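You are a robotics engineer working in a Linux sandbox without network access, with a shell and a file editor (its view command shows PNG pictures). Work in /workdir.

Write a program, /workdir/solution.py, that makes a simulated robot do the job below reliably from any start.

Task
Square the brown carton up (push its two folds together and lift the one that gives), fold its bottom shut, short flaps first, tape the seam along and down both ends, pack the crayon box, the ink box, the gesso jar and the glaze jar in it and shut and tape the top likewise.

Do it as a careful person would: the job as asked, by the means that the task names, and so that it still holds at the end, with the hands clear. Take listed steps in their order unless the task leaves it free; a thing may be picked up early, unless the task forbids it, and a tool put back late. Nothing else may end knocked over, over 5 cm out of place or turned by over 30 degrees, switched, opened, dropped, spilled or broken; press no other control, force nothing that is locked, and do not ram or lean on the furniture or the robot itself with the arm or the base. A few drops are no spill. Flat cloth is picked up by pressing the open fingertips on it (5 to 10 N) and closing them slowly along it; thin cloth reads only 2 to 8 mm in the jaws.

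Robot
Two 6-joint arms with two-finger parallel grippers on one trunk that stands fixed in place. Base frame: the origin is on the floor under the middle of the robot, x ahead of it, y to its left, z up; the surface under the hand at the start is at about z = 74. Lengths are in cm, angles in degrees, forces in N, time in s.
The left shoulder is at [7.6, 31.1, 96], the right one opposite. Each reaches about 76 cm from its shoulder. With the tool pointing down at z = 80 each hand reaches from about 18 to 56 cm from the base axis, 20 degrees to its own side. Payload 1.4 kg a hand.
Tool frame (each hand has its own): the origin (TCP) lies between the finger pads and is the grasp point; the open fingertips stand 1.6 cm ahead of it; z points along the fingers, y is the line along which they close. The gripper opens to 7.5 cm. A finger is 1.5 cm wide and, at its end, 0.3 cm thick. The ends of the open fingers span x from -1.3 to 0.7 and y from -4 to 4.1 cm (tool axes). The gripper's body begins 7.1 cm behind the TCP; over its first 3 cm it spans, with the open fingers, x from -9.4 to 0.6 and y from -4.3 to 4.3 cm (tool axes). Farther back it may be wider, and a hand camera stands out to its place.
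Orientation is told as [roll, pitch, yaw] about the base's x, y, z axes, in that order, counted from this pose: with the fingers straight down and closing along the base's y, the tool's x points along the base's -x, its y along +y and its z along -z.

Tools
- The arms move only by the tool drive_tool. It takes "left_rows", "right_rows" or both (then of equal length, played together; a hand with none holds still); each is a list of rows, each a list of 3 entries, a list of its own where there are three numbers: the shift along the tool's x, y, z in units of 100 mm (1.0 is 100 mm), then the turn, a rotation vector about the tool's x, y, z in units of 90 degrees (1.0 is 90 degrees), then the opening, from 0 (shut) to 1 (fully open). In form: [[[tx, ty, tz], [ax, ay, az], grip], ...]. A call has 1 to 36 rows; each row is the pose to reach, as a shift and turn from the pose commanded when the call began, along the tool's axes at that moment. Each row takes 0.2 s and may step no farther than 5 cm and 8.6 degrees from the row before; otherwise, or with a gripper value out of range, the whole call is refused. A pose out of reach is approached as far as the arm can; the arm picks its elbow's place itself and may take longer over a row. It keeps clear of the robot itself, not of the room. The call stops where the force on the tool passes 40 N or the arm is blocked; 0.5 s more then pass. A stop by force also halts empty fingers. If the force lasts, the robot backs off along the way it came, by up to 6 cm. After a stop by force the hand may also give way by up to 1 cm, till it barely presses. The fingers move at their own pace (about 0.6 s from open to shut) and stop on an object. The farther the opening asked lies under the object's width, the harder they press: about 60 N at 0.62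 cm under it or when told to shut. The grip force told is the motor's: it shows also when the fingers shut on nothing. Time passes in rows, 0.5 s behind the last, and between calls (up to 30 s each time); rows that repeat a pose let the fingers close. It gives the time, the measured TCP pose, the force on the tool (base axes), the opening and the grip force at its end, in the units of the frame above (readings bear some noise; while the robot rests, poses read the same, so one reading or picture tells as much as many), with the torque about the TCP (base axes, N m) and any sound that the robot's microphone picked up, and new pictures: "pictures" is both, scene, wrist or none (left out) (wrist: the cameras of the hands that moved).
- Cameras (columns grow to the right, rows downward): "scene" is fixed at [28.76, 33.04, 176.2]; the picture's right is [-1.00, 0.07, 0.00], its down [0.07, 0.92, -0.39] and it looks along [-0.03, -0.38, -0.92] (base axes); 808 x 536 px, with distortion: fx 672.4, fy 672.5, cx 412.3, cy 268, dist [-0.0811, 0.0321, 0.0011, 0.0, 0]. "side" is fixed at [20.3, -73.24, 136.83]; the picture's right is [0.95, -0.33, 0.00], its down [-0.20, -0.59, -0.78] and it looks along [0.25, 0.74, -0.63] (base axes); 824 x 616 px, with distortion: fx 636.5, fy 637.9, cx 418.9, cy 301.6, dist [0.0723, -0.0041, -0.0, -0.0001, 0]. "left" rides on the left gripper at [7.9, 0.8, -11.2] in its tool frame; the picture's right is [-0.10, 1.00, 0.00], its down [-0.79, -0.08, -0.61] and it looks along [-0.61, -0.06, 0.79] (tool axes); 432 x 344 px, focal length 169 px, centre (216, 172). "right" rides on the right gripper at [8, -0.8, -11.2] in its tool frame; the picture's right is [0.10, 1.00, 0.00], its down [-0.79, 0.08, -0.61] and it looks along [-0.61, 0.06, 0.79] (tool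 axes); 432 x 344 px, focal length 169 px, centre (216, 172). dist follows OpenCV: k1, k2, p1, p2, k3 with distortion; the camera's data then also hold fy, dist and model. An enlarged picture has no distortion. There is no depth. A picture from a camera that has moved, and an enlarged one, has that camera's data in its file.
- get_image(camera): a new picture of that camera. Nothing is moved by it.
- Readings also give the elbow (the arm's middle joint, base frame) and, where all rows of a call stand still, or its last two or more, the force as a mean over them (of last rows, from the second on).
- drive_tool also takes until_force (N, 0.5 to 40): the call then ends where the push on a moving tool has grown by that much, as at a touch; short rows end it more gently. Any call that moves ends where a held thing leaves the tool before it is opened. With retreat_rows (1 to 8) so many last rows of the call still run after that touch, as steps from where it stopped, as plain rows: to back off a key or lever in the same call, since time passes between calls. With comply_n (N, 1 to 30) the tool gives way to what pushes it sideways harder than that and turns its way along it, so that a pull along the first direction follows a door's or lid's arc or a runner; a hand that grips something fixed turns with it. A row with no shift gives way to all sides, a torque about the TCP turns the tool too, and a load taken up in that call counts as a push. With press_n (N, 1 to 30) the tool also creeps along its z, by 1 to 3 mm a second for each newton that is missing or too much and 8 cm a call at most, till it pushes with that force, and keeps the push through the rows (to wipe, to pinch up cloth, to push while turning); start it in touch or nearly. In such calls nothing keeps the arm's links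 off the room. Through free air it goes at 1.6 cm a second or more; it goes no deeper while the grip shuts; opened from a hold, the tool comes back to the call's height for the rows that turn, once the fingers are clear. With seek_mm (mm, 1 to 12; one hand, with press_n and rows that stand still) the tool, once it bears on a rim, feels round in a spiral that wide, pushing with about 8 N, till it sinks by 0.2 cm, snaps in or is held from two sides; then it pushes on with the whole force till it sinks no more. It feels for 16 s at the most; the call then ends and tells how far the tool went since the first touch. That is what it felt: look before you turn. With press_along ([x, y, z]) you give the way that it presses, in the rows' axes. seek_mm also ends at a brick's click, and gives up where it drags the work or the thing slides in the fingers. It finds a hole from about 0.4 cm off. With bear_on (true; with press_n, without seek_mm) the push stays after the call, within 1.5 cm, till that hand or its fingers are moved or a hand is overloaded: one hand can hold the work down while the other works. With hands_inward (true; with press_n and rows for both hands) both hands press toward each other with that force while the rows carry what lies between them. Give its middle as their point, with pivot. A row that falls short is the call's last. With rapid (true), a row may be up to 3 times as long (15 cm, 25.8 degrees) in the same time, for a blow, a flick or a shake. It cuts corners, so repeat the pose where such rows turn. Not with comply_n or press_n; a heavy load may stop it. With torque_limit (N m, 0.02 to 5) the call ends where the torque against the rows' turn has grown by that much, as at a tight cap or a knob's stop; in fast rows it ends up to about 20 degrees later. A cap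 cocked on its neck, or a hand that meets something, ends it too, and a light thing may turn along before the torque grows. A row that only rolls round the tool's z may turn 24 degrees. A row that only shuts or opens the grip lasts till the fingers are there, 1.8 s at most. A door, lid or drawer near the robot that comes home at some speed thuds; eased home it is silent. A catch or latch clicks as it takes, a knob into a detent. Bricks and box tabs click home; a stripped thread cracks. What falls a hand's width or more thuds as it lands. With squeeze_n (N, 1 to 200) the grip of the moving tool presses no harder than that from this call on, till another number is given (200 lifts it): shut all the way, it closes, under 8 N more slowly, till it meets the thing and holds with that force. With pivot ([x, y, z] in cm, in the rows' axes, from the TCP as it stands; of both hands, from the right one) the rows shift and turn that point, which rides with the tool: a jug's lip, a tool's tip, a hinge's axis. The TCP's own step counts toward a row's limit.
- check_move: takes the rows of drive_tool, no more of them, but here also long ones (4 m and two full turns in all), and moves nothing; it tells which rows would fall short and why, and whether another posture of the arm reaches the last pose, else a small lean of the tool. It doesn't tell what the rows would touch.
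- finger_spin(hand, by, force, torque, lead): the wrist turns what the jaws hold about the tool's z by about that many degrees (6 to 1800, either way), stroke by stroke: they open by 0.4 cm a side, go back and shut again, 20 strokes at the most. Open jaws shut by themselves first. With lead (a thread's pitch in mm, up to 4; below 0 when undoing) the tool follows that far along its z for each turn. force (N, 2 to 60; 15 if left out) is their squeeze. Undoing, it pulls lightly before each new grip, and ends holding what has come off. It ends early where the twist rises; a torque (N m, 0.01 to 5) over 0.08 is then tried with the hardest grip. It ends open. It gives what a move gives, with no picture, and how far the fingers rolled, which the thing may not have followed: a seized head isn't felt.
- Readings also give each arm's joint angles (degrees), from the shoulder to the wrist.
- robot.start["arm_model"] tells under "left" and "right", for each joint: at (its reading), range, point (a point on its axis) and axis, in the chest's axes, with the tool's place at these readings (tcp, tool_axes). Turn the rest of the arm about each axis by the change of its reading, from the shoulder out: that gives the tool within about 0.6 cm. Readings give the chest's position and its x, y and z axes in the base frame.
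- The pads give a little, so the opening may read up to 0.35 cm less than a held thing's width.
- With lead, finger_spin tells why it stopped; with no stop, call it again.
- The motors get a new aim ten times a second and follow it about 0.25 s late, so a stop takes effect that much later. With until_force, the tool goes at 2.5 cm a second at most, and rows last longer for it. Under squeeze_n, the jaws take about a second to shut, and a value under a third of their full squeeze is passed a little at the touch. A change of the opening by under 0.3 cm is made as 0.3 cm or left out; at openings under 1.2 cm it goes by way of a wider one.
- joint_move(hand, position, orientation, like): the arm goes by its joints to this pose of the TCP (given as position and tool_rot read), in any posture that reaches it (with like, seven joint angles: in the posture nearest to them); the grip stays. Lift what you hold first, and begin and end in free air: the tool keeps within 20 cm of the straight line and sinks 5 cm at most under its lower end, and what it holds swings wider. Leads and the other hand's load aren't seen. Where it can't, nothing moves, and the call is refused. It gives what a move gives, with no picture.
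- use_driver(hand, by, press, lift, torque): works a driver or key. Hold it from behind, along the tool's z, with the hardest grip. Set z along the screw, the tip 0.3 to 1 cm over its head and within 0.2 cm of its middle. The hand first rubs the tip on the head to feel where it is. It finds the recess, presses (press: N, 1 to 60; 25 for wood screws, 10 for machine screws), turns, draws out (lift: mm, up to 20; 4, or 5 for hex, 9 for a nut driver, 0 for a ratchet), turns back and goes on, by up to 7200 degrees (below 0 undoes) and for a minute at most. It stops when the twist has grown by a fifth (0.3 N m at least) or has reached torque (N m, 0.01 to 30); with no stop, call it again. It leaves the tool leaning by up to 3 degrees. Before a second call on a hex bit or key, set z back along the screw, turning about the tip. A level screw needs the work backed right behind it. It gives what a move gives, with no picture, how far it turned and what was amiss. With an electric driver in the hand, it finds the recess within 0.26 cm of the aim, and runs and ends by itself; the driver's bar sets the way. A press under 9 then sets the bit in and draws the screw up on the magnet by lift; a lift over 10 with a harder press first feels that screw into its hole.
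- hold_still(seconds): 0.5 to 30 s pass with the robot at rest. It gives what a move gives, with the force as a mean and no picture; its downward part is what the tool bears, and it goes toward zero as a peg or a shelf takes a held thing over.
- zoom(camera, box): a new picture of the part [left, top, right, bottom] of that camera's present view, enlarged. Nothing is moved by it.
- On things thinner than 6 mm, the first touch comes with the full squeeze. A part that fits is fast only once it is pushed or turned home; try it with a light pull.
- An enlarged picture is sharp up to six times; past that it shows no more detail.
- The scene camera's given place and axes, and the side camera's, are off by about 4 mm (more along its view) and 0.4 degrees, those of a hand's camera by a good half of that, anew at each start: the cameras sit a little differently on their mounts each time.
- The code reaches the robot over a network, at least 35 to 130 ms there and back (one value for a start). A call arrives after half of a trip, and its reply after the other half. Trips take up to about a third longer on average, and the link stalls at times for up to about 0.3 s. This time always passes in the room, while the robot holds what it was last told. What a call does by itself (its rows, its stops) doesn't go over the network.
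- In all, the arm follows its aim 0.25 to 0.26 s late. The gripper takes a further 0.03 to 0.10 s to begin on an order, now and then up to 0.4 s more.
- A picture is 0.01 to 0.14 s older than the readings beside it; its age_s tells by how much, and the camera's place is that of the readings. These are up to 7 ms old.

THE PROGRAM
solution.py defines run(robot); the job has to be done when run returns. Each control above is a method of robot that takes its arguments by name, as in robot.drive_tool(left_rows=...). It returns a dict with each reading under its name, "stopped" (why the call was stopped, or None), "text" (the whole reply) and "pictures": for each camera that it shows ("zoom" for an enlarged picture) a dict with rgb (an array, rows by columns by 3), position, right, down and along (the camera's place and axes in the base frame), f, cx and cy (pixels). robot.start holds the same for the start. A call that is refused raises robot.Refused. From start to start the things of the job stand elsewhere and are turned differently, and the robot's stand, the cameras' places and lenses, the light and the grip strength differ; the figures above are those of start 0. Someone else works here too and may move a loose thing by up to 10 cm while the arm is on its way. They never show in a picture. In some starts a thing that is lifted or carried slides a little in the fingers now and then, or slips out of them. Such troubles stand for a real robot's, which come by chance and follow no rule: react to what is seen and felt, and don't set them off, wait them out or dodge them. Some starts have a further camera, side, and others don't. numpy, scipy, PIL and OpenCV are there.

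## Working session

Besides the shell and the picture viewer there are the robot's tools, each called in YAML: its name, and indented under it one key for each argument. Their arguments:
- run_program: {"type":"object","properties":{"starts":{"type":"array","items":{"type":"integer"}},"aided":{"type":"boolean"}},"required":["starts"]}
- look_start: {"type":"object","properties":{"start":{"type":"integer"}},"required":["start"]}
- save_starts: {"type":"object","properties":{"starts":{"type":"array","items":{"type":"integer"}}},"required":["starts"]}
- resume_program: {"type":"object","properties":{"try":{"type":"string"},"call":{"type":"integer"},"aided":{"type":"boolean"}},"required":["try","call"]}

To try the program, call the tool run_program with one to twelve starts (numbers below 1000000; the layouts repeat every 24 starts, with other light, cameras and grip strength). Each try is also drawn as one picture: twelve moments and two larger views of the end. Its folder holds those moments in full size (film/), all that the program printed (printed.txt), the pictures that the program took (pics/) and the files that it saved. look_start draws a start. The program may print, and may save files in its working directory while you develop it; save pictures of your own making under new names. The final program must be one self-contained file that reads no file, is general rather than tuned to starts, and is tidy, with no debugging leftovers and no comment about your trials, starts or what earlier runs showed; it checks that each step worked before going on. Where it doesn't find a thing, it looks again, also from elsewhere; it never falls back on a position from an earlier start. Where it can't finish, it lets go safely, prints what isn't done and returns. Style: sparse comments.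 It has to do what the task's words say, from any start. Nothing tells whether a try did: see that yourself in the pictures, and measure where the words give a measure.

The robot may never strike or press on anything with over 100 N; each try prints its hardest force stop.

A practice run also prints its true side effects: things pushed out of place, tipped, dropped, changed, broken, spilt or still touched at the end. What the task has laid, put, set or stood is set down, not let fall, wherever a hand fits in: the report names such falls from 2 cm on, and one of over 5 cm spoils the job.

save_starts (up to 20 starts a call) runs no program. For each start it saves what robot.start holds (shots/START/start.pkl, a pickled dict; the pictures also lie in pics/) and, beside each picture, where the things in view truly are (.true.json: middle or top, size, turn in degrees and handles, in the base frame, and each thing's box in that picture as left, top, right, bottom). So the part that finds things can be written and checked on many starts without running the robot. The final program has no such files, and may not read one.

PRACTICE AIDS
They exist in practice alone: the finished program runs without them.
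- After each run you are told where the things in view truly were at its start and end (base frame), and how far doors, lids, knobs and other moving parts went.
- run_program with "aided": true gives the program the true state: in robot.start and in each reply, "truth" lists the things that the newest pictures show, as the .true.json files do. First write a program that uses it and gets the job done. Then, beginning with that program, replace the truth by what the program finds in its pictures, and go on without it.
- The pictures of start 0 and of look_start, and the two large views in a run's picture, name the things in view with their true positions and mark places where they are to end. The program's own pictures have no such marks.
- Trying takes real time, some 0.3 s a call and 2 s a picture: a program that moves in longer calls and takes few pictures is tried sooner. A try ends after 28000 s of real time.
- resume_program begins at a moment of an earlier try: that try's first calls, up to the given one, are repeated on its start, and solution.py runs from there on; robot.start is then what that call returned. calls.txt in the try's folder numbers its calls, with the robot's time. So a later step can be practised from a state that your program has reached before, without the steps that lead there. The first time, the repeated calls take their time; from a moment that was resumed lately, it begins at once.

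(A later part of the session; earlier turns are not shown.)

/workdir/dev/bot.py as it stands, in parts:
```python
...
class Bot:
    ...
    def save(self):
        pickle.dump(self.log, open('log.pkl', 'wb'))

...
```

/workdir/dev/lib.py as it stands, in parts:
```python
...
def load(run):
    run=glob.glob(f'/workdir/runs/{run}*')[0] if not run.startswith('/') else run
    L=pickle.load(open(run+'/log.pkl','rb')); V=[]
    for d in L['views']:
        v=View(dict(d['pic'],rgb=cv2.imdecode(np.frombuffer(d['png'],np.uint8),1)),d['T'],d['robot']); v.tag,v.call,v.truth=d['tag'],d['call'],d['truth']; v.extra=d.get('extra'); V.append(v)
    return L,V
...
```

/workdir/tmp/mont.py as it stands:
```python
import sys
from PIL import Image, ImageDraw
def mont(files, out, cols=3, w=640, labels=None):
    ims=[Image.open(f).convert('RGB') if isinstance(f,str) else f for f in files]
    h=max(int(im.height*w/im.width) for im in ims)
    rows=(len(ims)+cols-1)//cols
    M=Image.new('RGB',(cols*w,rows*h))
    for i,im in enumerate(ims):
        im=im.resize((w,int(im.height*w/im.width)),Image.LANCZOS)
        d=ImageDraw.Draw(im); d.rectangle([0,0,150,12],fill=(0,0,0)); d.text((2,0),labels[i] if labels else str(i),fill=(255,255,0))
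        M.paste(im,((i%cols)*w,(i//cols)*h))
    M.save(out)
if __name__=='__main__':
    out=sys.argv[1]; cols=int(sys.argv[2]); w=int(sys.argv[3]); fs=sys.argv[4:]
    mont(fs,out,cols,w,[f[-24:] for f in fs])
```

run_program:
  starts: [504,505,506,507,509,511,513,515,517,521,524,527]
  aided: true

```text
start 504: the program ran to its end; ended at 399 s after 172 calls; force stops 0; side effects: kit gun is still touched; picture: runs/075_start504/film.png
truly, at the start (base frame, cm): brown carton middle [36.8, -9.0, 74.2], turned -101.0 degrees; crayon box middle [38.8, 12.9, 75.2], turned -56.0 degrees; brown carton inside top [32.4, -8.2, 82.3], turned -101.0 degrees; ink box middle [49.2, 12.9, 75.8], turned -81.0 degrees; gesso jar middle [27.9, 9.6, 76.0], turned -103.0 degrees; glaze jar middle [28.5, 17.4, 76.0], turned -85.0 degrees; brown carton left bottom flap middle [28.7, -4.4, 74.8], turned to 0.0 degrees (shut 90.0, open 0.0); brown carton front bottom flap middle [27.8, -7.3, 74.2], turned to 0.0 degrees (shut 90.0, open 0.0); brown carton left wall middle [37.3, -6.0, 74.8], turned to 2.0 degrees (shut 90.0, open 0.0); brown carton back bottom flap middle [24.9, -23.0, 75.1], turned to 0.0 degrees (shut 90.0, open 0.0); brown carton back wall middle [33.8, -24.7, 75.1], turned to 178.0 degrees (shut 90.0, open 0.0); brown carton right bottom flap middle [24.7, -26.0, 74.5], turned to -0.0 degrees (shut 90.0, open 0.0); brown carton right wall middle [33.3, -27.7, 74.5], turned to 2.0 degrees (shut 90.0, open 0.0); brown carton left top flap middle [45.9, -7.6, 74.8], turned to 0.0 degrees (shut 90.0, open 0.0); brown carton front top flap middle [45.8, -10.7, 74.2], turned to 0.0 degrees (shut 90.0, open 0.0); brown carton back top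 flap middle [42.8, -26.4, 75.1], turned to 0.0 degrees (shut 90.0, open 0.0)
truly, at the end (base frame, cm): brown carton middle [28.1, -23.0, 87.1], turned -66.0 degrees; crayon box middle [38.8, 12.9, 75.2], turned -56.0 degrees; brown carton inside top [35.6, -19.7, 91.6], turned -66.0 degrees; ink box middle [49.2, 12.9, 75.8], turned -81.0 degrees; gesso jar middle [27.9, 9.6, 76.0], turned -103.0 degrees; glaze jar middle [28.5, 17.4, 76.0], turned -85.0 degrees; red tape gun middle [20.3, -52.9, 96.1], turned 132.0 degrees; easel top rail middle [40.0, -59.5, 74.7], turned 0.0 degrees; easel mast middle [40.4, -65.0, 74.6], turned -90.0 degrees; brown carton right wall middle [40.1, -29.9, 87.1], turned to 89.8 degrees (shut 90.0, open 0.0); brown carton right bottom flap middle [38.5, -26.2, 92.1], turned to 86.7 degrees (shut 90.0, open 0.0); easel upright middle [40.5, -70.0, 74.7], turned -90.0 degrees; brown carton front bottom flap middle [30.5, -21.9, 95.3], turned to 41.1 degrees (shut 90.0, open 0.0); ledge peg middle [27.5, -79.0, 75.8], turned -90.0 degrees; easel upright middle [40.5, -75.0, 74.7], turned -90.0 degrees; brown carton right top flap middle [40.1, -29.9, 78.4], turned to -0.0 degrees (shut 90.0, open 0.0)
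truly, parts that move: brown carton left bottom flap turns from 90 (shut) to 0 (open) degrees: 0 at the start, 0 to 116.7 on the way, 86.4 at the end; brown carton front bottom flap turns from 90 (shut) to 0 (open) degrees: 0 at the start, -0.8 to 75.6 on the way, 41.1 at the end; brown carton left wall turns from 90 (shut) to 0 (open) degrees: 2 at the start, 2 to 135 on the way, 89.8 at the end; brown carton back bottom flap turns from 90 (shut) to 0 (open) degrees: 0 at the start, -0.5 to 78.1 on the way, 43.5 at the end; brown carton back wall turns from 90 (shut) to 0 (open) degrees: 178 at the start, 45 to 178 on the way, 90.2 at the end; brown carton right bottom flap turns from 90 (shut) to 0 (open) degrees: -0 at the start, -0 to 117.3 on the way, 86.7 at the end; brown carton right wall turns from 90 (shut) to 0 (open) degrees: 2 at the start, 2 to 135 on the way, 89.8 at the end; brown carton left top flap turns from 90 (shut) to 0 (open) degrees: 0 at the start, 0 to 0 on the way, -0 at the end
ok 172 398 680

start 505: the program ran to its end; ended at 408 s after 175 calls; force stops 0; side effects: kit gun is still touched; picture: runs/075_start505/film.png
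truly, at the start (base frame, cm): brown carton middle [42.5, -8.3, 74.2], turned -82.0 degrees; crayon box middle [46.6, 11.0, 75.2], turned -83.0 degrees; brown carton inside top [38.1, -9.0, 82.3], turned -82.0 degrees; ink box middle [57.9, 9.6, 75.8], turned -174.0 degrees; gesso jar middle [37.0, 8.4, 76.0], turned -86.0 degrees; glaze jar middle [38.2, 18.5, 76.0], turned 20.0 degrees; brown carton back bottom flap middle [35.7, -25.4, 75.1], turned to 0.0 degrees (shut 90.0, open 0.0); brown carton front bottom flap middle [33.5, -9.6, 74.2], turned to 0.0 degrees (shut 90.0, open 0.0); brown carton left bottom flap middle [33.4, -6.6, 74.8], turned to 0.0 degrees (shut 90.0, open 0.0); brown carton back wall middle [44.8, -24.2, 75.1], turned to 178.0 degrees (shut 90.0, open 0.0); brown carton left wall middle [42.1, -5.4, 74.8], turned to 2.0 degrees (shut 90.0, open 0.0); brown carton back top flap middle [53.8, -22.9, 75.1], turned to 0.0 degrees (shut 90.0, open 0.0); brown carton front top flap middle [51.6, -7.0, 74.2], turned to 0.0 degrees (shut 90.0, open 0.0); brown carton left top flap middle [50.7, -4.1, 74.8], turned to 0.0 degrees (shut 90.0, open 0.0); red tape gun middle [49.7, -47.2, 76.9], turned -4.0 degrees; leaflet middle [74.1, -16.5, 87.3], turned -90.0 degrees
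truly, at the end (base frame, cm): brown carton middle [35.0, -22.0, 87.1], turned -45.0 degrees; crayon box middle [46.6, 11.0, 75.2], turned -83.0 degrees; brown carton inside top [40.7, -16.2, 91.6], turned -45.0 degrees; ink box middle [57.9, 9.6, 75.8], turned -174.0 degrees; gesso jar middle [36.7, 9.2, 76.0], turned -85.0 degrees; glaze jar middle [38.2, 18.5, 76.0], turned 20.0 degrees; red tape gun middle [19.7, -52.3, 96.3], turned 130.0 degrees; easel top rail middle [50.0, -59.5, 74.7], turned 0.0 degrees; brown carton front bottom flap middle [36.9, -20.0, 95.3], turned to 41.7 degrees (shut 90.0, open 0.0); ledge peg middle [37.5, -79.0, 75.8], turned -90.0 degrees; easel mast middle [50.4, -65.0, 74.6], turned -90.0 degrees; easel upright middle [50.5, -70.0, 74.7], turned -90.0 degrees; brown carton right bottom flap middle [45.8, -21.2, 92.1], turned to 86.6 degrees (shut 90.0, open 0.0); brown carton front top flap middle [35.0, -22.0, 78.0], turned to 0.2 degrees (shut 90.0, open 0.0); ledge peg middle [37.5, -83.5, 75.8], turned -90.0 degrees; easel upright middle [50.5, -75.0, 74.7], turned -90.0 degrees
truly, parts that move: brown carton back bottom flap turns from 90 (shut) to 0 (open) degrees: 0 at the start, -0.9 to 78.3 on the way, 42.5 at the end; brown carton front bottom flap turns from 90 (shut) to 0 (open) degrees: 0 at the start, -1.5 to 77 on the way, 41.7 at the end; brown carton left bottom flap turns from 90 (shut) to 0 (open) degrees: 0 at the start, 0 to 116.5 on the way, 86.6 at the end; brown carton back wall turns from 90 (shut) to 0 (open) degrees: 178 at the start, 45 to 178 on the way, 90.3 at the end; brown carton left wall turns from 90 (shut) to 0 (open) degrees: 2 at the start, 2 to 135 on the way, 89.7 at the end; brown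 carton back top flap turns from 90 (shut) to 0 (open) degrees: 0 at the start, 0 to 3 on the way, 0.7 at the end; brown carton front top flap turns from 90 (shut) to 0 (open) degrees: 0 at the start, -0.3 to 0.5 on the way, 0.2 at the end; brown carton left top flap turns from 90 (shut) to 0 (open) degrees: 0 at the start, 0 to 0 on the way, -0 at the end
ok 175 408 677

start 506: the program ran to its end; ended at 407 s after 173 calls; force stops 0; side effects: kit gun is still touched; picture: runs/075_start506/film.png
truly, at the start (base frame, cm): crayon box middle [56.3, 12.7, 75.2], turned -86.0 degrees; brown carton inside top [40.6, -12.4, 82.3], turned -80.0 degrees; ink box middle [65.9, 11.0, 75.8], turned -129.0 degrees; gesso jar middle [47.1, 7.7, 76.0], turned -53.0 degrees; glaze jar middle [40.6, 17.0, 76.0], turned 91.0 degrees; brown carton front bottom flap middle [36.0, -13.2, 74.2], turned to 0.0 degrees (shut 90.0, open 0.0); brown carton left bottom flap middle [35.8, -10.2, 74.8], turned to 0.0 degrees (shut 90.0, open 0.0); brown carton left wall middle [44.4, -8.6, 74.8], turned to 2.0 degrees (shut 90.0, open 0.0); brown carton back bottom flap middle [38.9, -29.0, 75.1], turned to 0.0 degrees (shut 90.0, open 0.0); brown carton back wall middle [47.8, -27.3, 75.1], turned to 178.0 degrees (shut 90.0, open 0.0); brown carton right bottom flap middle [39.8, -31.8, 74.5], turned to -0.0 degrees (shut 90.0, open 0.0); brown carton right wall middle [48.4, -30.3, 74.5], turned to 2.0 degrees (shut 90.0, open 0.0); brown carton left top flap middle [53.0, -7.0, 74.8], turned to 0.0 degrees (shut 90.0, open 0.0); brown carton front top flap middle [53.9, -9.9, 74.2], turned to 0.0 degrees (shut 90.0, open 0.0); brown carton back top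 flap middle [56.8, -25.6, 75.1], turned to 0.0 degrees (shut 90.0, open 0.0); brown carton right top flap middle [57.0, -28.7, 74.5], turned to -0.0 degrees (shut 90.0, open 0.0)
truly, at the end (base frame, cm): brown carton middle [40.6, -21.6, 87.1], turned -45.0 degrees; crayon box middle [56.3, 12.7, 75.2], turned -86.0 degrees; brown carton inside top [46.4, -15.9, 91.6], turned -45.0 degrees; ink box middle [65.9, 11.0, 75.8], turned -129.0 degrees; gesso jar middle [47.1, 7.7, 76.0], turned -53.0 degrees; glaze jar middle [40.6, 17.0, 76.0], turned 91.0 degrees; red tape gun middle [19.8, -52.5, 96.1], turned 130.0 degrees; brown carton front bottom flap middle [42.3, -20.0, 95.5], turned to 35.1 degrees (shut 90.0, open 0.0); ledge peg middle [42.5, -79.0, 75.8], turned -90.0 degrees; easel top rail middle [55.0, -59.5, 74.7], turned 0.0 degrees; easel mast middle [55.4, -65.0, 74.6], turned -90.0 degrees; ledge peg middle [42.5, -83.5, 75.8], turned -90.0 degrees; easel upright middle [55.5, -70.0, 74.7], turned -90.0 degrees; brown carton front top flap middle [40.6, -21.6, 78.0], turned to 0.3 degrees (shut 90.0, open 0.0); brown carton right bottom flap middle [51.5, -20.9, 92.0], turned to 86.9 degrees (shut 90.0, open 0.0); easel upright middle [55.5, -75.0, 74.7], turned -90.0 degrees
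truly, parts that move: brown carton front bottom flap turns from 90 (shut) to 0 (open) degrees: 0 at the start, -1.2 to 75.2 on the way, 35.1 at the end; brown carton left bottom flap turns from 90 (shut) to 0 (open) degrees: 0 at the start, 0 to 120.2 on the way, 86.1 at the end; brown carton left wall turns from 90 (shut) to 0 (open) degrees: 2 at the start, 2 to 135 on the way, 89.5 at the end; brown carton back bottom flap turns from 90 (shut) to 0 (open) degrees: 0 at the start, -0.9 to 77.7 on the way, 43.4 at the end; brown carton back wall turns from 90 (shut) to 0 (open) degrees: 178 at the start, 45 to 178 on the way, 90.5 at the end; brown carton right bottom flap turns from 90 (shut) to 0 (open) degrees: -0 at the start, -0 to 117.5 on the way, 86.9 at the end; brown carton right wall turns from 90 (shut) to 0 (open) degrees: 2 at the start, 2 to 135 on the way, 89.5 at the end; brown carton left top flap turns from 90 (shut) to 0 (open) degrees: 0 at the start, 0 to 0 on the way, -0 at the end
ok 173 407 676

start 507: the program ran to its end; ended at 399 s after 173 calls; force stops 0; side effects: kit gun is still touched; picture: runs/075_start507/film.png
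truly, at the start (base frame, cm): brown carton middle [49.0, -3.5, 74.2], turned -90.0 degrees; crayon box middle [48.5, 17.5, 75.2], turned -87.0 degrees; brown carton inside top [44.5, -3.5, 82.3], turned -90.0 degrees; ink box middle [63.5, 19.2, 75.8], turned -75.0 degrees; gesso jar middle [33.9, 15.5, 76.0], turned 64.0 degrees; glaze jar middle [37.8, 24.0, 76.0], turned -117.0 degrees; brown carton back bottom flap middle [39.9, -19.5, 75.1], turned to 0.0 degrees (shut 90.0, open 0.0); brown carton front bottom flap middle [39.9, -3.5, 74.2], turned to 0.0 degrees (shut 90.0, open 0.0); brown carton right bottom flap middle [40.2, -22.5, 74.5], turned to -0.0 degrees (shut 90.0, open 0.0); brown carton left bottom flap middle [40.3, -0.5, 74.8], turned to 0.0 degrees (shut 90.0, open 0.0); brown carton back wall middle [49.0, -19.5, 75.1], turned to 178.0 degrees (shut 90.0, open 0.0); brown carton right wall middle [49.0, -22.5, 74.5], turned to 2.0 degrees (shut 90.0, open 0.0); brown carton left wall middle [49.0, -0.5, 74.8], turned to 2.0 degrees (shut 90.0, open 0.0); brown carton back top flap middle [58.1, -19.5, 75.1], turned to 0.0 degrees (shut 90.0, open 0.0); brown carton right top flap middle [57.7, -22.5, 74.5], turned to -0.0 degrees (shut 90.0, open 0.0); brown carton front top flap middle [58.1, -3.5, 74.2], turned to 0.0 degrees (shut 90.0, open 0.0)
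truly, at the end (base frame, cm): brown carton middle [34.9, -21.5, 87.1], turned -47.0 degrees; crayon box middle [48.5, 17.5, 75.2], turned -87.0 degrees; brown carton inside top [41.0, -16.0, 91.6], turned -47.0 degrees; ink box middle [63.5, 19.2, 75.8], turned -75.0 degrees; gesso jar middle [33.9, 15.5, 76.0], turned 64.0 degrees; glaze jar middle [37.8, 24.0, 76.0], turned -117.0 degrees; red tape gun middle [19.9, -52.7, 96.2], turned 131.0 degrees; ledge peg middle [37.5, -74.0, 75.8], turned -90.0 degrees; easel top rail middle [50.0, -54.5, 74.7], turned 0.0 degrees; easel mast middle [50.4, -60.0, 74.6], turned -90.0 degrees; ledge peg middle [37.5, -78.5, 75.8], turned -90.0 degrees; easel upright middle [50.5, -65.0, 74.7], turned -90.0 degrees; brown carton front bottom flap middle [36.9, -19.7, 95.3], turned to 40.6 degrees (shut 90.0, open 0.0); easel upright middle [50.5, -70.0, 74.7], turned -90.0 degrees; brown carton right bottom flap middle [45.8, -21.2, 92.1], turned to 86.7 degrees (shut 90.0, open 0.0); brass rail nut middle [37.5, -84.0, 74.7], turned 180.0 degrees
truly, parts that move: brown carton back bottom flap turns from 90 (shut) to 0 (open) degrees: 0 at the start, -1.3 to 78 on the way, 43 at the end; brown carton front bottom flap turns from 90 (shut) to 0 (open) degrees: 0 at the start, -0.5 to 76.3 on the way, 40.6 at the end; brown carton right bottom flap turns from 90 (shut) to 0 (open) degrees: -0 at the start, -0 to 123.7 on the way, 86.7 at the end; brown carton left bottom flap turns from 90 (shut) to 0 (open) degrees: 0 at the start, 0 to 116.9 on the way, 86.5 at the end; brown carton back wall turns from 90 (shut) to 0 (open) degrees: 178 at the start, 45 to 178 on the way, 90.3 at the end; brown carton right wall turns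 from 90 (shut) to 0 (open) degrees: 2 at the start, 2 to 135 on the way, 89.7 at the end; brown carton left wall turns from 90 (shut) to 0 (open) degrees: 2 at the start, 2 to 135 on the way, 89.7 at the end; brown carton back top flap turns from 90 (shut) to 0 (open) degrees: 0 at the start, 0 to 2.4 on the way, 0.6 at the end
ok 173 398 687

start 509: the program ran to its end; ended at 400 s after 170 calls; force stops 0; side effects: kit gun is still touched; picture: runs/075_start509/film.png
truly, at the start (base frame, cm): brown carton middle [44.8, -12.9, 74.2], turned -94.0 degrees; crayon box middle [39.3, 12.2, 75.2], turned -84.0 degrees; brown carton inside top [40.4, -12.6, 82.3], turned -94.0 degrees; ink box middle [53.3, 8.0, 75.8], turned -96.0 degrees; gesso jar middle [31.4, 13.4, 76.0], turned -171.0 degrees; glaze jar middle [49.9, 17.7, 76.0], turned 16.0 degrees; brown carton front bottom flap middle [35.7, -12.2, 74.2], turned to 0.0 degrees (shut 90.0, open 0.0); brown carton left bottom flap middle [36.4, -9.2, 74.8], turned to 0.0 degrees (shut 90.0, open 0.0); brown carton back bottom flap middle [34.5, -28.1, 75.1], turned to 0.0 degrees (shut 90.0, open 0.0); brown carton left wall middle [45.1, -9.9, 74.8], turned to 2.0 degrees (shut 90.0, open 0.0); brown carton right bottom flap middle [34.6, -31.2, 74.5], turned to -0.0 degrees (shut 90.0, open 0.0); brown carton back wall middle [43.6, -28.9, 75.1], turned to 178.0 degrees (shut 90.0, open 0.0); brown carton right wall middle [43.4, -31.9, 74.5], turned to 2.0 degrees (shut 90.0, open 0.0); brown carton left top flap middle [53.8, -10.6, 74.8], turned to 0.0 degrees (shut 90.0, open 0.0); brown carton front top flap middle [53.9, -13.6, 74.2], turned to 0.0 degrees (shut 90.0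, open 0.0); brown carton back top flap middle [52.7, -29.6, 75.1], turned to 0.0 degrees (shut 90.0, open 0.0)
truly, at the end (base frame, cm): brown carton middle [34.2, -22.2, 87.1], turned -45.0 degrees; crayon box middle [39.3, 12.2, 75.2], turned -84.0 degrees; brown carton inside top [40.1, -16.5, 91.6], turned -45.0 degrees; ink box middle [53.3, 8.0, 75.8], turned -96.0 degrees; gesso jar middle [31.4, 13.4, 76.0], turned -171.0 degrees; glaze jar middle [49.9, 17.7, 76.0], turned 16.0 degrees; red tape gun middle [19.8, -52.8, 96.3], turned 131.0 degrees; easel top rail middle [45.0, -59.5, 74.7], turned 0.0 degrees; easel mast middle [45.4, -65.0, 74.6], turned -90.0 degrees; ledge peg middle [32.5, -79.0, 75.8], turned -90.0 degrees; easel upright middle [45.5, -70.0, 74.7], turned -90.0 degrees; brown carton front bottom flap middle [36.0, -20.5, 95.5], turned to 36.9 degrees (shut 90.0, open 0.0); easel upright middle [45.5, -75.0, 74.7], turned -90.0 degrees; ledge peg middle [32.5, -83.5, 75.8], turned -90.0 degrees; brown carton right bottom flap middle [45.1, -21.5, 92.1], turned to 86.7 degrees (shut 90.0, open 0.0); brown carton front top flap middle [34.3, -22.2, 78.0], turned to 0.3 degrees (shut 90.0, open 0.0)
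truly, parts that move: brown carton front bottom flap turns from 90 (shut) to 0 (open) degrees: 0 at the start, -1.4 to 77 on the way, 36.9 at the end; brown carton left bottom flap turns from 90 (shut) to 0 (open) degrees: 0 at the start, 0 to 116.4 on the way, 86.2 at the end; brown carton back bottom flap turns from 90 (shut) to 0 (open) degrees: 0 at the start, -1.6 to 77.4 on the way, 42.3 at the end; brown carton left wall turns from 90 (shut) to 0 (open) degrees: 2 at the start, 2 to 135 on the way, 89.7 at the end; brown carton right bottom flap turns from 90 (shut) to 0 (open) degrees: -0 at the start, -0 to 117.6 on the way, 86.7 at the end; brown carton back wall turns from 90 (shut) to 0 (open) degrees: 178 at the start, 45 to 178 on the way, 90.3 at the end; brown carton right wall turns from 90 (shut) to 0 (open) degrees: 2 at the start, 2 to 135 on the way, 89.7 at the end; brown carton left top flap turns from 90 (shut) to 0 (open) degrees: 0 at the start, 0 to 0 on the way, -0 at the end
ok 170 400 752

start 511: the program ran to its end; ended at 419 s after 172 calls; force stops 0; side effects: kit gun is still touched; picture: runs/075_start511/film.png
truly, at the start (base frame, cm): crayon box middle [43.5, 7.5, 75.2], turned -87.0 degrees; brown carton inside top [39.5, -13.5, 82.3], turned -90.0 degrees; ink box middle [59.3, 7.1, 75.8], turned 42.0 degrees; gesso jar middle [34.0, 4.0, 76.0], turned -90.0 degrees; glaze jar middle [30.6, 11.7, 76.0], turned 129.0 degrees; brown carton left bottom flap middle [35.3, -10.5, 74.8], turned to 0.0 degrees (shut 90.0, open 0.0); brown carton front bottom flap middle [34.9, -13.5, 74.2], turned to 0.0 degrees (shut 90.0, open 0.0); brown carton back bottom flap middle [34.9, -29.5, 75.1], turned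 to 0.0 degrees (shut 90.0, open 0.0); brown carton left wall middle [44.0, -10.5, 74.8], turned to 2.0 degrees (shut 90.0, open 0.0); brown carton right bottom flap middle [35.2, -32.5, 74.5], turned to -0.0 degrees (shut 90.0, open 0.0); brown carton back wall middle [44.0, -29.5, 75.1], turned to 178.0 degrees (shut 90.0, open 0.0); brown carton right wall middle [44.0, -32.5, 74.5], turned to 2.0 degrees (shut 90.0, open 0.0); brown carton left top flap middle [52.7, -10.5, 74.8], turned to 0.0 degrees (shut 90.0, open 0.0); brown carton front top flap middle [53.1, -13.5, 74.2], turned to 0.0 degrees (shut 90.0, open 0.0); brown carton back top flap middle [53.1, -29.5, 75.1], turned to 0.0 degrees (shut 90.0, open 0.0); brown carton right top flap middle [52.7, -32.5, 74.5], turned to -0.0 degrees (shut 90.0, open 0.0)
truly, at the end (base frame, cm): brown carton middle [34.9, -22.2, 87.1], turned -45.0 degrees; crayon box middle [43.5, 7.5, 75.2], turned -87.0 degrees; brown carton inside top [40.7, -16.4, 91.6], turned -45.0 degrees; ink box middle [59.3, 7.1, 75.8], turned 42.0 degrees; gesso jar middle [33.8, 4.8, 76.0], turned -89.0 degrees; glaze jar middle [30.6, 11.7, 76.0], turned 129.0 degrees; red tape gun middle [20.0, -53.0, 96.4], turned 132.0 degrees; easel top rail middle [45.0, -64.5, 74.7], turned 0.0 degrees; easel mast middle [45.4, -70.0, 74.6], turned -90.0 degrees; brown carton front bottom flap middle [36.6, -20.5, 95.5], turned to 36.1 degrees (shut 90.0, open 0.0); easel upright middle [45.5, -75.0, 74.7], turned -90.0 degrees; ledge peg middle [32.5, -84.0, 75.8], turned -90.0 degrees; brown carton right bottom flap middle [45.8, -21.5, 92.0], turned to 86.9 degrees (shut 90.0, open 0.0); brown carton front top flap middle [34.9, -22.2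, 78.0], turned to 0.4 degrees (shut 90.0, open 0.0); easel upright middle [45.5, -80.0, 74.7], turned -90.0 degrees; brown carton right wall middle [48.7, -24.4, 87.1], turned to 89.6 degrees (shut 90.0, open 0.0)
truly, parts that move: brown carton left bottom flap turns from 90 (shut) to 0 (open) degrees: 0 at the start, 0 to 116.6 on the way, 86.2 at the end; brown carton front bottom flap turns from 90 (shut) to 0 (open) degrees: 0 at the start, -2 to 75.8 on the way, 36.1 at the end; brown carton back bottom flap turns from 90 (shut) to 0 (open) degrees: 0 at the start, -1.5 to 78.1 on the way, 43 at the end; brown carton left wall turns from 90 (shut) to 0 (open) degrees: 2 at the start, 2 to 135 on the way, 89.6 at the end; brown carton right bottom flap turns from 90 (shut) to 0 (open) degrees: -0 at the start, -0 to 122.7 on the way, 86.9 at the end; brown carton back wall turns from 90 (shut) to 0 (open) degrees: 178 at the start, 45 to 178 on the way, 90.4 at the end; brown carton right wall turns from 90 (shut) to 0 (open) degrees: 2 at the start, 2 to 135 on the way, 89.6 at the end; brown carton left top flap turns from 90 (shut) to 0 (open) degrees: 0 at the start, 0 to 0 on the way, -0 at the end
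ok 172 419 713

start 513: the program ran to its end; ended at 401 s after 171 calls; force stops 0; side effects: kit gun is still touched; picture: runs/075_start513/film.png
truly, at the start (base frame, cm): brown carton middle [51.0, -7.7, 74.2], turned -92.0 degrees; crayon box middle [49.2, 14.3, 75.2], turned -65.0 degrees; brown carton inside top [46.5, -7.6, 82.3], turned -92.0 degrees; ink box middle [63.3, 19.8, 75.8], turned 153.0 degrees; gesso jar middle [36.2, 10.1, 76.0], turned -54.0 degrees; glaze jar middle [36.6, 21.4, 76.0], turned -77.0 degrees; brown carton front bottom flap middle [41.9, -7.4, 74.2], turned to 0.0 degrees (shut 90.0, open 0.0); brown carton left bottom flap middle [42.3, -4.4, 74.8], turned to 0.0 degrees (shut 90.0, open 0.0); brown carton back bottom flap middle [41.3, -23.4, 75.1], turned to 0.0 degrees (shut 90.0, open 0.0); brown carton right bottom flap middle [41.6, -26.4, 74.5], turned to -0.0 degrees (shut 90.0, open 0.0); brown carton left wall middle [51.1, -4.7, 74.8], turned to 2.0 degrees (shut 90.0, open 0.0); brown carton back wall middle [50.5, -23.7, 75.1], turned to 178.0 degrees (shut 90.0, open 0.0); brown carton right wall middle [50.4, -26.7, 74.5], turned to 2.0 degrees (shut 90.0, open 0.0); brown carton left top flap middle [59.8, -5.0, 74.8], turned to 0.0 degrees (shut 90.0, open 0.0); brown carton front top flap middle [60.1, -8.0, 74.2], turned to 0.0 degrees (shut 90.0, open 0.0); brown carton back top flap middle [59.6, -24.0, 75.1], turned to 0.0 degrees (shut 90.0, open 0.0)
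truly, at the end (base frame, cm): brown carton middle [35.6, -22.1, 87.1], turned -45.0 degrees; crayon box middle [49.2, 14.3, 75.2], turned -65.0 degrees; brown carton inside top [41.4, -16.3, 91.6], turned -45.0 degrees; ink box middle [63.3, 19.8, 75.8], turned 153.0 degrees; gesso jar middle [36.2, 10.2, 76.0], turned -55.0 degrees; glaze jar middle [36.6, 21.4, 76.0], turned -77.0 degrees; red tape gun middle [19.2, -52.4, 96.6], turned 129.0 degrees; ledge peg middle [37.5, -74.0, 75.8], turned -90.0 degrees; easel top rail middle [50.0, -54.5, 74.7], turned 0.0 degrees; brown carton front bottom flap middle [37.4, -20.2, 95.3], turned to 39.6 degrees (shut 90.0, open 0.0); easel mast middle [50.4, -60.0, 74.6], turned -90.0 degrees; ledge peg middle [37.5, -78.5, 75.8], turned -90.0 degrees; easel upright middle [50.5, -65.0, 74.7], turned -90.0 degrees; easel upright middle [50.5, -70.0, 74.7], turned -90.0 degrees; brown carton front top flap middle [35.6, -22.0, 78.0], turned to 0.2 degrees (shut 90.0, open 0.0); brown carton right bottom flap middle [46.5, -21.3, 92.0], turned to 87.1 degrees (shut 90.0, open 0.0)
truly, parts that move: brown carton front bottom flap turns from 90 (shut) to 0 (open) degrees: 0 at the start, -0.7 to 76.7 on the way, 39.6 at the end; brown carton left bottom flap turns from 90 (shut) to 0 (open) degrees: 0 at the start, 0 to 117.4 on the way, 86.8 at the end; brown carton back bottom flap turns from 90 (shut) to 0 (open) degrees: 0 at the start, -1.7 to 78.1 on the way, 42.7 at the end; brown carton right bottom flap turns from 90 (shut) to 0 (open) degrees: -0 at the start, -0 to 123.8 on the way, 87.1 at the end; brown carton left wall turns from 90 (shut) to 0 (open) degrees: 2 at the start, 2 to 135 on the way, 89.3 at the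 end; brown carton back wall turns from 90 (shut) to 0 (open) degrees: 178 at the start, 45 to 178 on the way, 90.7 at the end; brown carton right wall turns from 90 (shut) to 0 (open) degrees: 2 at the start, 2 to 135 on the way, 89.3 at the end; brown carton left top flap turns from 90 (shut) to 0 (open) degrees: 0 at the start, 0 to 0 on the way, -0 at the end
ok 171 400 684

start 515: the program ran to its end; ended at 408 s after 175 calls; force stops 0; side effects: kit gun is still touched; picture: runs/075_start515/film.png
truly, at the start (base frame, cm): brown carton middle [42.0, -15.6, 74.2], turned -70.0 degrees; crayon box middle [49.1, 6.5, 75.2], turned -94.0 degrees; brown carton inside top [37.8, -17.1, 82.3], turned -70.0 degrees; ink box middle [59.7, 10.7, 75.8], turned -24.0 degrees; gesso jar middle [39.1, 5.7, 76.0], turned -86.0 degrees; glaze jar middle [39.4, 14.0, 76.0], turned -21.0 degrees; brown carton left bottom flap middle [32.7, -15.8, 74.8], turned to 0.0 degrees (shut 90.0, open 0.0); brown carton front bottom flap middle [33.4, -18.7, 74.2], turned to 0.0 degrees (shut 90.0, open 0.0); brown carton left wall middle [40.9, -12.8, 74.8], turned to 2.0 degrees (shut 90.0, open 0.0); brown carton back bottom flap middle [38.8, -33.8, 75.1], turned to 0.0 degrees (shut 90.0, open 0.0); brown carton left top flap middle [49.1, -9.8, 74.8], turned to 0.0 degrees (shut 90.0, open 0.0); brown carton front top flap middle [50.5, -12.5, 74.2], turned to 0.0 degrees (shut 90.0, open 0.0); brown carton back wall middle [47.4, -30.6, 75.1], turned to 178.0 degrees (shut 90.0, open 0.0); brown carton back top flap middle [56.0, -27.5, 75.1], turned to 0.0 degrees (shut 90.0, open 0.0)
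truly, at the end (base frame, cm): brown carton middle [35.3, -21.4, 87.1], turned -45.0 degrees; crayon box middle [49.1, 6.5, 75.2], turned -94.0 degrees; brown carton inside top [41.1, -15.6, 91.6], turned -45.0 degrees; ink box middle [59.7, 10.7, 75.8], turned -24.0 degrees; gesso jar middle [39.1, 5.7, 76.0], turned -86.0 degrees; glaze jar middle [39.4, 14.0, 76.0], turned -21.0 degrees; red tape gun middle [19.9, -52.7, 96.1], turned 130.0 degrees; brown carton front bottom flap middle [37.1, -19.5, 95.4], turned to 39.4 degrees (shut 90.0, open 0.0); easel top rail middle [50.0, -64.5, 74.7], turned 0.0 degrees; easel mast middle [50.4, -70.0, 74.6], turned -90.0 degrees; ledge peg middle [37.5, -84.0, 75.8], turned -90.0 degrees; brown carton right bottom flap middle [46.2, -20.6, 92.1], turned to 86.7 degrees (shut 90.0, open 0.0); brown carton front top flap middle [35.4, -21.3, 78.0], turned to 0.8 degrees (shut 90.0, open 0.0); easel upright middle [50.5, -75.0, 74.7], turned -90.0 degrees; brown carton right wall middle [49.0, -23.5, 87.1], turned to 89.8 degrees (shut 90.0, open 0.0); easel upright middle [50.5, -80.0, 74.7], turned -90.0 degrees
truly, parts that move: brown carton left bottom flap turns from 90 (shut) to 0 (open) degrees: 0 at the start, 0 to 122.7 on the way, 86.3 at the end; brown carton front bottom flap turns from 90 (shut) to 0 (open) degrees: 0 at the start, -0.9 to 76.4 on the way, 39.4 at the end; brown carton left wall turns from 90 (shut) to 0 (open) degrees: 2 at the start, 2 to 135 on the way, 89.8 at the end; brown carton back bottom flap turns from 90 (shut) to 0 (open) degrees: 0 at the start, -1.3 to 77.8 on the way, 43 at the end; brown carton left top flap turns from 90 (shut) to 0 (open) degrees: 0 at the start, 0 to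 0 on the way, -0 at the end; brown carton front top flap turns from 90 (shut) to 0 (open) degrees: 0 at the start, -0.4 to 1.9 on the way, 0.8 at the end; brown carton back wall turns from 90 (shut) to 0 (open) degrees: 178 at the start, 45 to 178 on the way, 90.2 at the end; brown carton back top flap turns from 90 (shut) to 0 (open) degrees: 0 at the start, 0 to 2.6 on the way, 0.7 at the end
ok 175 407 726

start 517: the program ran to its end; ended at 467 s after 193 calls; force stops 0; side effects: kit gun is still touched; picture: runs/075_start517/film.png
truly, at the start (base frame, cm): brown carton middle [44.0, -8.5, 74.2], turned -90.0 degrees; crayon box middle [45.9, 9.9, 75.2], turned -130.0 degrees; brown carton inside top [39.5, -8.5, 82.3], turned -90.0 degrees; ink box middle [58.0, 14.1, 75.8], turned 30.0 degrees; gesso jar middle [28.5, 10.2, 76.0], turned 116.0 degrees; glaze jar middle [32.9, 18.5, 76.0], turned -66.0 degrees; brown carton front bottom flap middle [34.9, -8.5, 74.2], turned to 0.0 degrees (shut 90.0, open 0.0); brown carton left bottom flap middle [35.3, -5.5, 74.8], turned to 0.0 degrees (shut 90.0, open 0.0); brown carton back bottom flap middle [34.9, -24.5, 75.1], turned to 0.0 degrees (shut 90.0, open 0.0); brown carton left wall middle [44.0, -5.5, 74.8], turned to 2.0 degrees (shut 90.0, open 0.0); brown carton back wall middle [44.0, -24.5, 75.1], turned to 178.0 degrees (shut 90.0, open 0.0); brown carton left top flap middle [52.7, -5.5, 74.8], turned to 0.0 degrees (shut 90.0, open 0.0); brown carton front top flap middle [53.1, -8.5, 74.2], turned to 0.0 degrees (shut 90.0, open 0.0); brown carton back top flap middle [53.1, -24.5, 75.1], turned to 0.0 degrees (shut 90.0, open 0.0); leaflet middle [69.1, -16.5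, 87.3], turned -90.0 degrees; red tape gun middle [46.3, -46.0, 76.9], turned 0.0 degrees
truly, at the end (base frame, cm): brown carton middle [35.4, -22.1, 87.1], turned -45.0 degrees; crayon box middle [45.9, 9.9, 75.2], turned -130.0 degrees; brown carton inside top [41.2, -16.3, 91.6], turned -45.0 degrees; ink box middle [58.0, 14.1, 75.8], turned 30.0 degrees; gesso jar middle [28.5, 10.2, 76.0], turned 116.0 degrees; glaze jar middle [32.9, 18.5, 76.0], turned -66.0 degrees; red tape gun middle [19.7, -52.5, 96.2], turned 130.0 degrees; easel top rail middle [45.0, -59.5, 74.7], turned 0.0 degrees; easel mast middle [45.4, -65.0, 74.6], turned -90.0 degrees; ledge peg middle [32.5, -79.0, 75.8], turned -90.0 degrees; easel upright middle [45.5, -70.0, 74.7], turned -90.0 degrees; brown carton front bottom flap middle [37.3, -20.2, 95.3], turned to 41.3 degrees (shut 90.0, open 0.0); easel upright middle [45.5, -75.0, 74.7], turned -90.0 degrees; ledge peg middle [32.5, -83.5, 75.8], turned -90.0 degrees; brown carton right bottom flap middle [46.2, -21.4, 92.1], turned to 86.5 degrees (shut 90.0, open 0.0); brown carton front top flap middle [35.4, -22.1, 78.0], turned to 0.3 degrees (shut 90.0, open 0.0)
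truly, parts that move: brown carton front bottom flap turns from 90 (shut) to 0 (open) degrees: 0 at the start, -0.8 to 75.8 on the way, 41.3 at the end; brown carton left bottom flap turns from 90 (shut) to 0 (open) degrees: 0 at the start, 0 to 116.5 on the way, 86.4 at the end; brown carton back bottom flap turns from 90 (shut) to 0 (open) degrees: 0 at the start, -1.2 to 77.8 on the way, 42.7 at the end; brown carton left wall turns from 90 (shut) to 0 (open) degrees: 2 at the start, 2 to 135 on the way, 89.9 at the end; brown carton back wall turns from 90 (shut) to 0 (open) degrees: 178 at the start, 45 to 178 on the way, 90.1 at the end; brown carton left top flap turns from 90 (shut) to 0 (open) degrees: 0 at the start, 0 to 0 on the way, 0 at the end; brown carton front top flap turns from 90 (shut) to 0 (open) degrees: 0 at the start, -0.2 to 1.4 on the way, 0.3 at the end; brown carton back top flap turns from 90 (shut) to 0 (open) degrees: 0 at the start, 0 to 3 on the way, 0.7 at the end
ok 193 467 791

start 521: the program ran to its end; ended at 419 s after 171 calls; force stops 0; side effects: kit gun is still touched; picture: runs/075_start521/film.png
truly, at the start (base frame, cm): crayon box middle [48.5, 12.5, 75.2], turned -87.0 degrees; brown carton inside top [44.5, -8.5, 82.3], turned -90.0 degrees; ink box middle [38.7, 6.6, 75.8], turned -11.0 degrees; gesso jar middle [34.8, 17.6, 76.0], turned 172.0 degrees; glaze jar middle [64.7, 15.0, 76.0], turned -20.0 degrees; brown carton back bottom flap middle [39.9, -24.5, 75.1], turned to 0.0 degrees (shut 90.0, open 0.0); brown carton front bottom flap middle [39.9, -8.5, 74.2], turned to 0.0 degrees (shut 90.0, open 0.0); brown carton left bottom flap middle [40.3, -5.5, 74.8], turned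 to 0.0 degrees (shut 90.0, open 0.0); brown carton back wall middle [49.0, -24.5, 75.1], turned to 178.0 degrees (shut 90.0, open 0.0); brown carton left wall middle [49.0, -5.5, 74.8], turned to 2.0 degrees (shut 90.0, open 0.0); brown carton back top flap middle [58.1, -24.5, 75.1], turned to 0.0 degrees (shut 90.0, open 0.0); brown carton front top flap middle [58.1, -8.5, 74.2], turned to 0.0 degrees (shut 90.0, open 0.0); brown carton left top flap middle [57.7, -5.5, 74.8], turned to 0.0 degrees (shut 90.0, open 0.0); red tape gun middle [51.3, -46.0, 76.9], turned 0.0 degrees; leaflet middle [74.1, -16.5, 87.3], turned -90.0 degrees
truly, at the end (base frame, cm): brown carton middle [35.4, -21.7, 87.1], turned -46.0 degrees; crayon box middle [48.5, 12.5, 75.2], turned -87.0 degrees; brown carton inside top [41.3, -16.0, 91.6], turned -46.0 degrees; ink box middle [38.7, 6.6, 75.8], turned -11.0 degrees; gesso jar middle [34.8, 17.6, 76.0], turned 172.0 degrees; glaze jar middle [64.7, 15.0, 76.0], turned -20.0 degrees; red tape gun middle [19.9, -52.6, 96.2], turned 130.0 degrees; easel top rail middle [50.0, -59.5, 74.7], turned 0.0 degrees; brown carton front bottom flap middle [37.3, -19.9, 95.3], turned to 40.2 degrees (shut 90.0, open 0.0); ledge peg middle [37.5, -79.0, 75.8], turned -90.0 degrees; easel mast middle [50.4, -65.0, 74.6], turned -90.0 degrees; easel upright middle [50.5, -70.0, 74.7], turned -90.0 degrees; ledge peg middle [37.5, -83.5, 75.8], turned -90.0 degrees; brown carton right bottom flap middle [46.3, -21.1, 92.1], turned to 86.8 degrees (shut 90.0, open 0.0); brown carton front top flap middle [35.4, -21.7, 78.0], turned to 0.4 degrees (shut 90.0, open 0.0); easel upright middle [50.5, -75.0, 74.7], turned -90.0 degrees
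truly, parts that move: brown carton back bottom flap turns from 90 (shut) to 0 (open) degrees: 0 at the start, -1 to 78.1 on the way, 42.8 at the end; brown carton front bottom flap turns from 90 (shut) to 0 (open) degrees: 0 at the start, -0.7 to 76.1 on the way, 40.2 at the end; brown carton left bottom flap turns from 90 (shut) to 0 (open) degrees: 0 at the start, 0 to 118.2 on the way, 86.5 at the end; brown carton back wall turns from 90 (shut) to 0 (open) degrees: 178 at the start, 45 to 178 on the way, 90.3 at the end; brown carton left wall turns from 90 (shut) to 0 (open) degrees: 2 at the start, 2 to 135 on the way, 89.7 at the end; brown carton back top flap turns from 90 (shut) to 0 (open) degrees: 0 at the start, 0 to 3 on the way, 0.4 at the end; brown carton front top flap turns from 90 (shut) to 0 (open) degrees: 0 at the start, -0.1 to 1.1 on the way, 0.4 at the end; brown carton left top flap turns from 90 (shut) to 0 (open) degrees: 0 at the start, 0 to 0 on the way, -0 at the end
ok 171 418 696

start 524: the program ran to its end; ended at 396 s after 171 calls; force stops 0; side effects: kit gun is still touched; picture: runs/075_start524/film.png
truly, at the start (base frame, cm): brown carton middle [38.6, -2.8, 74.2], turned -87.0 degrees; crayon box middle [45.1, 20.2, 75.2], turned -86.0 degrees; brown carton inside top [34.1, -3.1, 82.3], turned -87.0 degrees; ink box middle [61.9, 15.7, 75.8], turned -19.0 degrees; gesso jar middle [35.9, 14.1, 76.0], turned -26.0 degrees; glaze jar middle [37.3, 21.9, 76.0], turned 95.0 degrees; brown carton left bottom flap middle [29.7, -0.3, 74.8], turned to 0.0 degrees (shut 90.0, open 0.0); brown carton front bottom flap middle [29.4, -3.3, 74.2], turned to 0.0 degrees (shut 90.0, open 0.0); brown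 carton left wall middle [38.4, 0.2, 74.8], turned to 2.0 degrees (shut 90.0, open 0.0); brown carton back bottom flap middle [30.2, -19.3, 75.1], turned to 0.0 degrees (shut 90.0, open 0.0); brown carton back wall middle [39.3, -18.8, 75.1], turned to 178.0 degrees (shut 90.0, open 0.0); brown carton right bottom flap middle [30.7, -22.2, 74.5], turned to -0.0 degrees (shut 90.0, open 0.0); brown carton left top flap middle [47.1, 0.6, 74.8], turned to 0.0 degrees (shut 90.0, open 0.0); brown carton front top flap middle [47.7, -2.4, 74.2], turned to 0.0 degrees (shut 90.0, open 0.0); brown carton right wall middle [39.5, -21.8, 74.5], turned to 2.0 degrees (shut 90.0, open 0.0); brown carton back top flap middle [48.5, -18.4, 75.1], turned to 0.0 degrees (shut 90.0, open 0.0)
truly, at the end (base frame, cm): brown carton middle [35.0, -21.8, 87.1], turned -46.0 degrees; crayon box middle [45.1, 20.2, 75.2], turned -86.0 degrees; brown carton inside top [40.9, -16.1, 91.6], turned -46.0 degrees; ink box middle [61.9, 15.7, 75.8], turned -19.0 degrees; gesso jar middle [35.9, 14.1, 76.0], turned -26.0 degrees; glaze jar middle [37.3, 21.9, 76.0], turned 95.0 degrees; red tape gun middle [19.4, -52.1, 96.2], turned 129.0 degrees; ledge peg middle [32.5, -74.0, 75.8], turned -90.0 degrees; easel top rail middle [45.0, -54.5, 74.7], turned 0.0 degrees; easel mast middle [45.4, -60.0, 74.6], turned -90.0 degrees; easel upright middle [45.5, -65.0, 74.7], turned -90.0 degrees; ledge peg middle [32.5, -78.5, 75.8], turned -90.0 degrees; easel upright middle [45.5, -70.0, 74.7], turned -90.0 degrees; brown carton front bottom flap middle [36.9, -19.9, 95.3], turned to 40.9 degrees (shut 90.0, open 0.0); brass rail nut middle [32.5, -84.0, 74.7], turned 180.0 degrees; brown carton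 right bottom flap middle [45.9, -21.2, 92.0], turned to 87.1 degrees (shut 90.0, open 0.0)
truly, parts that move: brown carton left bottom flap turns from 90 (shut) to 0 (open) degrees: 0 at the start, 0 to 117.5 on the way, 87 at the end; brown carton front bottom flap turns from 90 (shut) to 0 (open) degrees: 0 at the start, -1.3 to 76.3 on the way, 40.9 at the end; brown carton left wall turns from 90 (shut) to 0 (open) degrees: 2 at the start, 2 to 135 on the way, 89.3 at the end; brown carton back bottom flap turns from 90 (shut) to 0 (open) degrees: 0 at the start, -1.5 to 78.2 on the way, 43.2 at the end; brown carton back wall turns from 90 (shut) to 0 (open) degrees: 178 at the start, 45 to 178 on the way, 90.7 at the end; brown carton right bottom flap turns from 90 (shut) to 0 (open) degrees: -0 at the start, -0 to 123.2 on the way, 87.1 at the end; brown carton left top flap turns from 90 (shut) to 0 (open) degrees: 0 at the start, 0 to 0 on the way, -0 at the end; brown carton front top flap turns from 90 (shut) to 0 (open) degrees: 0 at the start, -0.4 to 1.5 on the way, 0.1 at the end
ok 171 395 719

start 527: the program ran to its end; ended at 397 s after 169 calls; force stops 0; side effects: kit gun is still touched; picture: runs/075_start527/film.png
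truly, at the start (base frame, cm): brown carton middle [50.1, -13.7, 74.2], turned -92.0 degrees; crayon box middle [50.9, 8.1, 75.2], turned 63.0 degrees; brown carton inside top [45.7, -13.5, 82.3], turned -92.0 degrees; ink box middle [65.8, 7.0, 75.8], turned 16.0 degrees; gesso jar middle [36.9, 5.5, 76.0], turned -102.0 degrees; glaze jar middle [38.1, 13.3, 76.0], turned -73.0 degrees; brown carton front bottom flap middle [41.0, -13.3, 74.2], turned to 0.0 degrees (shut 90.0, open 0.0); brown carton left bottom flap middle [41.5, -10.3, 74.8], turned to 0.0 degrees (shut 90.0, open 0.0); brown carton back bottom flap middle [40.4, -29.3, 75.1], turned to 0.0 degrees (shut 90.0, open 0.0); brown carton right bottom flap middle [40.6, -32.3, 74.5], turned to -0.0 degrees (shut 90.0, open 0.0); brown carton left wall middle [50.2, -10.7, 74.8], turned to 2.0 degrees (shut 90.0, open 0.0); brown carton back wall middle [49.5, -29.7, 75.1], turned to 178.0 degrees (shut 90.0, open 0.0); brown carton right wall middle [49.4, -32.7, 74.5], turned to 2.0 degrees (shut 90.0, open 0.0); brown carton left top flap middle [59.0, -11.0, 74.8], turned to 0.0 degrees (shut 90.0, open 0.0); brown carton front top flap middle [59.2, -14.1, 74.2], turned to 0.0 degrees (shut 90.0, open 0.0); brown carton back top flap middle [58.6, -30.0, 75.1], turned to 0.0 degrees (shut 90.0, open 0.0)
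truly, at the end (base frame, cm): brown carton middle [35.9, -21.4, 87.1], turned -45.0 degrees; crayon box middle [50.9, 8.1, 75.2], turned 63.0 degrees; brown carton inside top [41.7, -15.6, 91.6], turned -45.0 degrees; ink box middle [65.8, 7.0, 75.8], turned 16.0 degrees; gesso jar middle [36.9, 5.5, 76.0], turned -102.0 degrees; glaze jar middle [38.1, 13.3, 76.0], turned -73.0 degrees; red tape gun middle [19.4, -52.4, 96.4], turned 129.0 degrees; brown carton front bottom flap middle [37.8, -19.5, 95.3], turned to 41.0 degrees (shut 90.0, open 0.0); easel top rail middle [50.0, -64.5, 74.7], turned 0.0 degrees; easel mast middle [50.4, -70.0, 74.6], turned -90.0 degrees; ledge peg middle [37.5, -84.0, 75.8], turned -90.0 degrees; brown carton front top flap middle [35.9, -21.4, 78.0], turned to 0.4 degrees (shut 90.0, open 0.0); easel upright middle [50.5, -75.0, 74.7], turned -90.0 degrees; brown carton right bottom flap middle [46.8, -20.6, 92.0], turned to 86.9 degrees (shut 90.0, open 0.0); brown carton right wall middle [49.7, -23.4, 87.1], turned to 89.5 degrees (shut 90.0, open 0.0); easel upright middle [50.5, -80.0, 74.7], turned -90.0 degrees
truly, parts that move: brown carton front bottom flap turns from 90 (shut) to 0 (open) degrees: 0 at the start, -0.8 to 76.3 on the way, 41 at the end; brown carton left bottom flap turns from 90 (shut) to 0 (open) degrees: 0 at the start, 0 to 116.4 on the way, 86.7 at the end; brown carton back bottom flap turns from 90 (shut) to 0 (open) degrees: 0 at the start, 0 to 77.7 on the way, 43.1 at the end; brown carton right bottom flap turns from 90 (shut) to 0 (open) degrees: -0 at the start, -0 to 117 on the way, 86.9 at the end; brown carton left wall turns from 90 (shut) to 0 (open) degrees: 2 at the start, 2 to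 135 on the way, 89.5 at the end; brown carton back wall turns from 90 (shut) to 0 (open) degrees: 178 at the start, 45 to 178 on the way, 90.5 at the end; brown carton right wall turns from 90 (shut) to 0 (open) degrees: 2 at the start, 2 to 135 on the way, 89.5 at the end; brown carton left top flap turns from 90 (shut) to 0 (open) degrees: 0 at the start, 0 to 0 on the way, -0 at the end
ok 169 396 674
```

```bash
cd /workdir; sed -n '/== 6/,$p' runs/075_start505/notes.txt | cut -c1-200; grep -h "low" runs/075_start*/notes.txt | cut -c1-60
```

```text
#144 t350 == 6 drop
#148 t362   see tape gun [ 53.3  -46.75  -3.6   73.7 ] q 0.66 2 handle [ 40.56 -48.55] true [ 40.3 -48.3  76.9] -4.00 0
#161 t383   see tape gun [ 46.54 -42.02  29.8   73.7 ] q 0.71 2 handle [ 36.89 -50.54] true [ 36.8 -50.6  76.9] 30.00 0
#169 t396 DROP 0.32 8 [ 40.16 -49.08  83.88]
#171 t399 hook drop
#175 t408 TRUE {'name': 'red tape gun', 'centre': [19.7, -52.3, 96.3], 'size': [30.7, 12.5, 5.8], 'yaw': 130.0, 'tilt': 48, 'foot_top_z': [82.5, 110.2], 'handles': [[25.0, -55.8, 103.4]], 'call': 175}
```

```bash
cd /workdir && python3 - <<'E'
exec(open('/workdir/dev/lib.py').read())
L,V=load('075_start505')
for r in L['log'][165:]: print(r['call'],r['name'],r.get('right_grip_width'),r.get('right_grasp_force'),np.round(r.get('right_position'),1),r.get('heard'),r.get('stopped'))
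E
grep -h -c "low" runs/075_start*/notes.txt | tr '\n' ' '; grep -n "note('low\|^note" solution.py; python3 -c "
from PIL import Image; import glob
f=sorted(glob.glob('/workdir/runs/075_start505/film/*'))[-3:]; print(f)
W=Image.new('RGB',(1500,400))
for i,x in enumerate(f): W.paste(Image.open(x).resize((500,400)),(500*i,0))
W.save('/workdir/tmp/ov.png')"
```

```text
165 drive_tool 5.17 0.0 [ 39.9 -47.7  76.2] None None
166 drive_tool 2.18 60.5 [ 39.9 -47.8  76. ] None None
167 drive_tool 2.18 60.4 [ 40.2 -47.7  78.1] None None
168 drive_tool 2.18 60.2 [ 40.2 -47.8  84.3] None None
169 drive_tool 2.18 59.8 [ 40.2 -47.8  84.3] None None
170 drive_tool 2.18 60.1 [ 40.2 -47.8  84.3] None None
171 drive_tool 2.18 59.9 [ 40.2 -47.8  84.3] None None
172 hold_still 2.18 60.4 [ 40.2 -47.8  84.3] None None
173 drive_tool 2.18 60.3 [ 40.2 -47.8  84.3] None None
174 drive_tool 2.18 60.2 [ 23.4 -54.  100. ] None None
0 0 0 0 0 0 0 0 0 0 0 0 595:                note('low', bow)
1132:note = lambda *a: None
['/workdir/runs/075_start505/film/09_298s.png', '/workdir/runs/075_start505/film/10_358s.png', '/workdir/runs/075_start505/film/11_408s.png']Traceback (most recent call last):
  File "<stdin>", line 3, in <module>
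    return _wrapfunc(a, 'round', decimals=decimals, out=out)
    return _wrapit(obj, method, *args, **kwds)
    result = getattr(arr, method)(*args, **kwds)
TypeError: unsupported operand type(s) for *: 'NoneType' and 'float'
```

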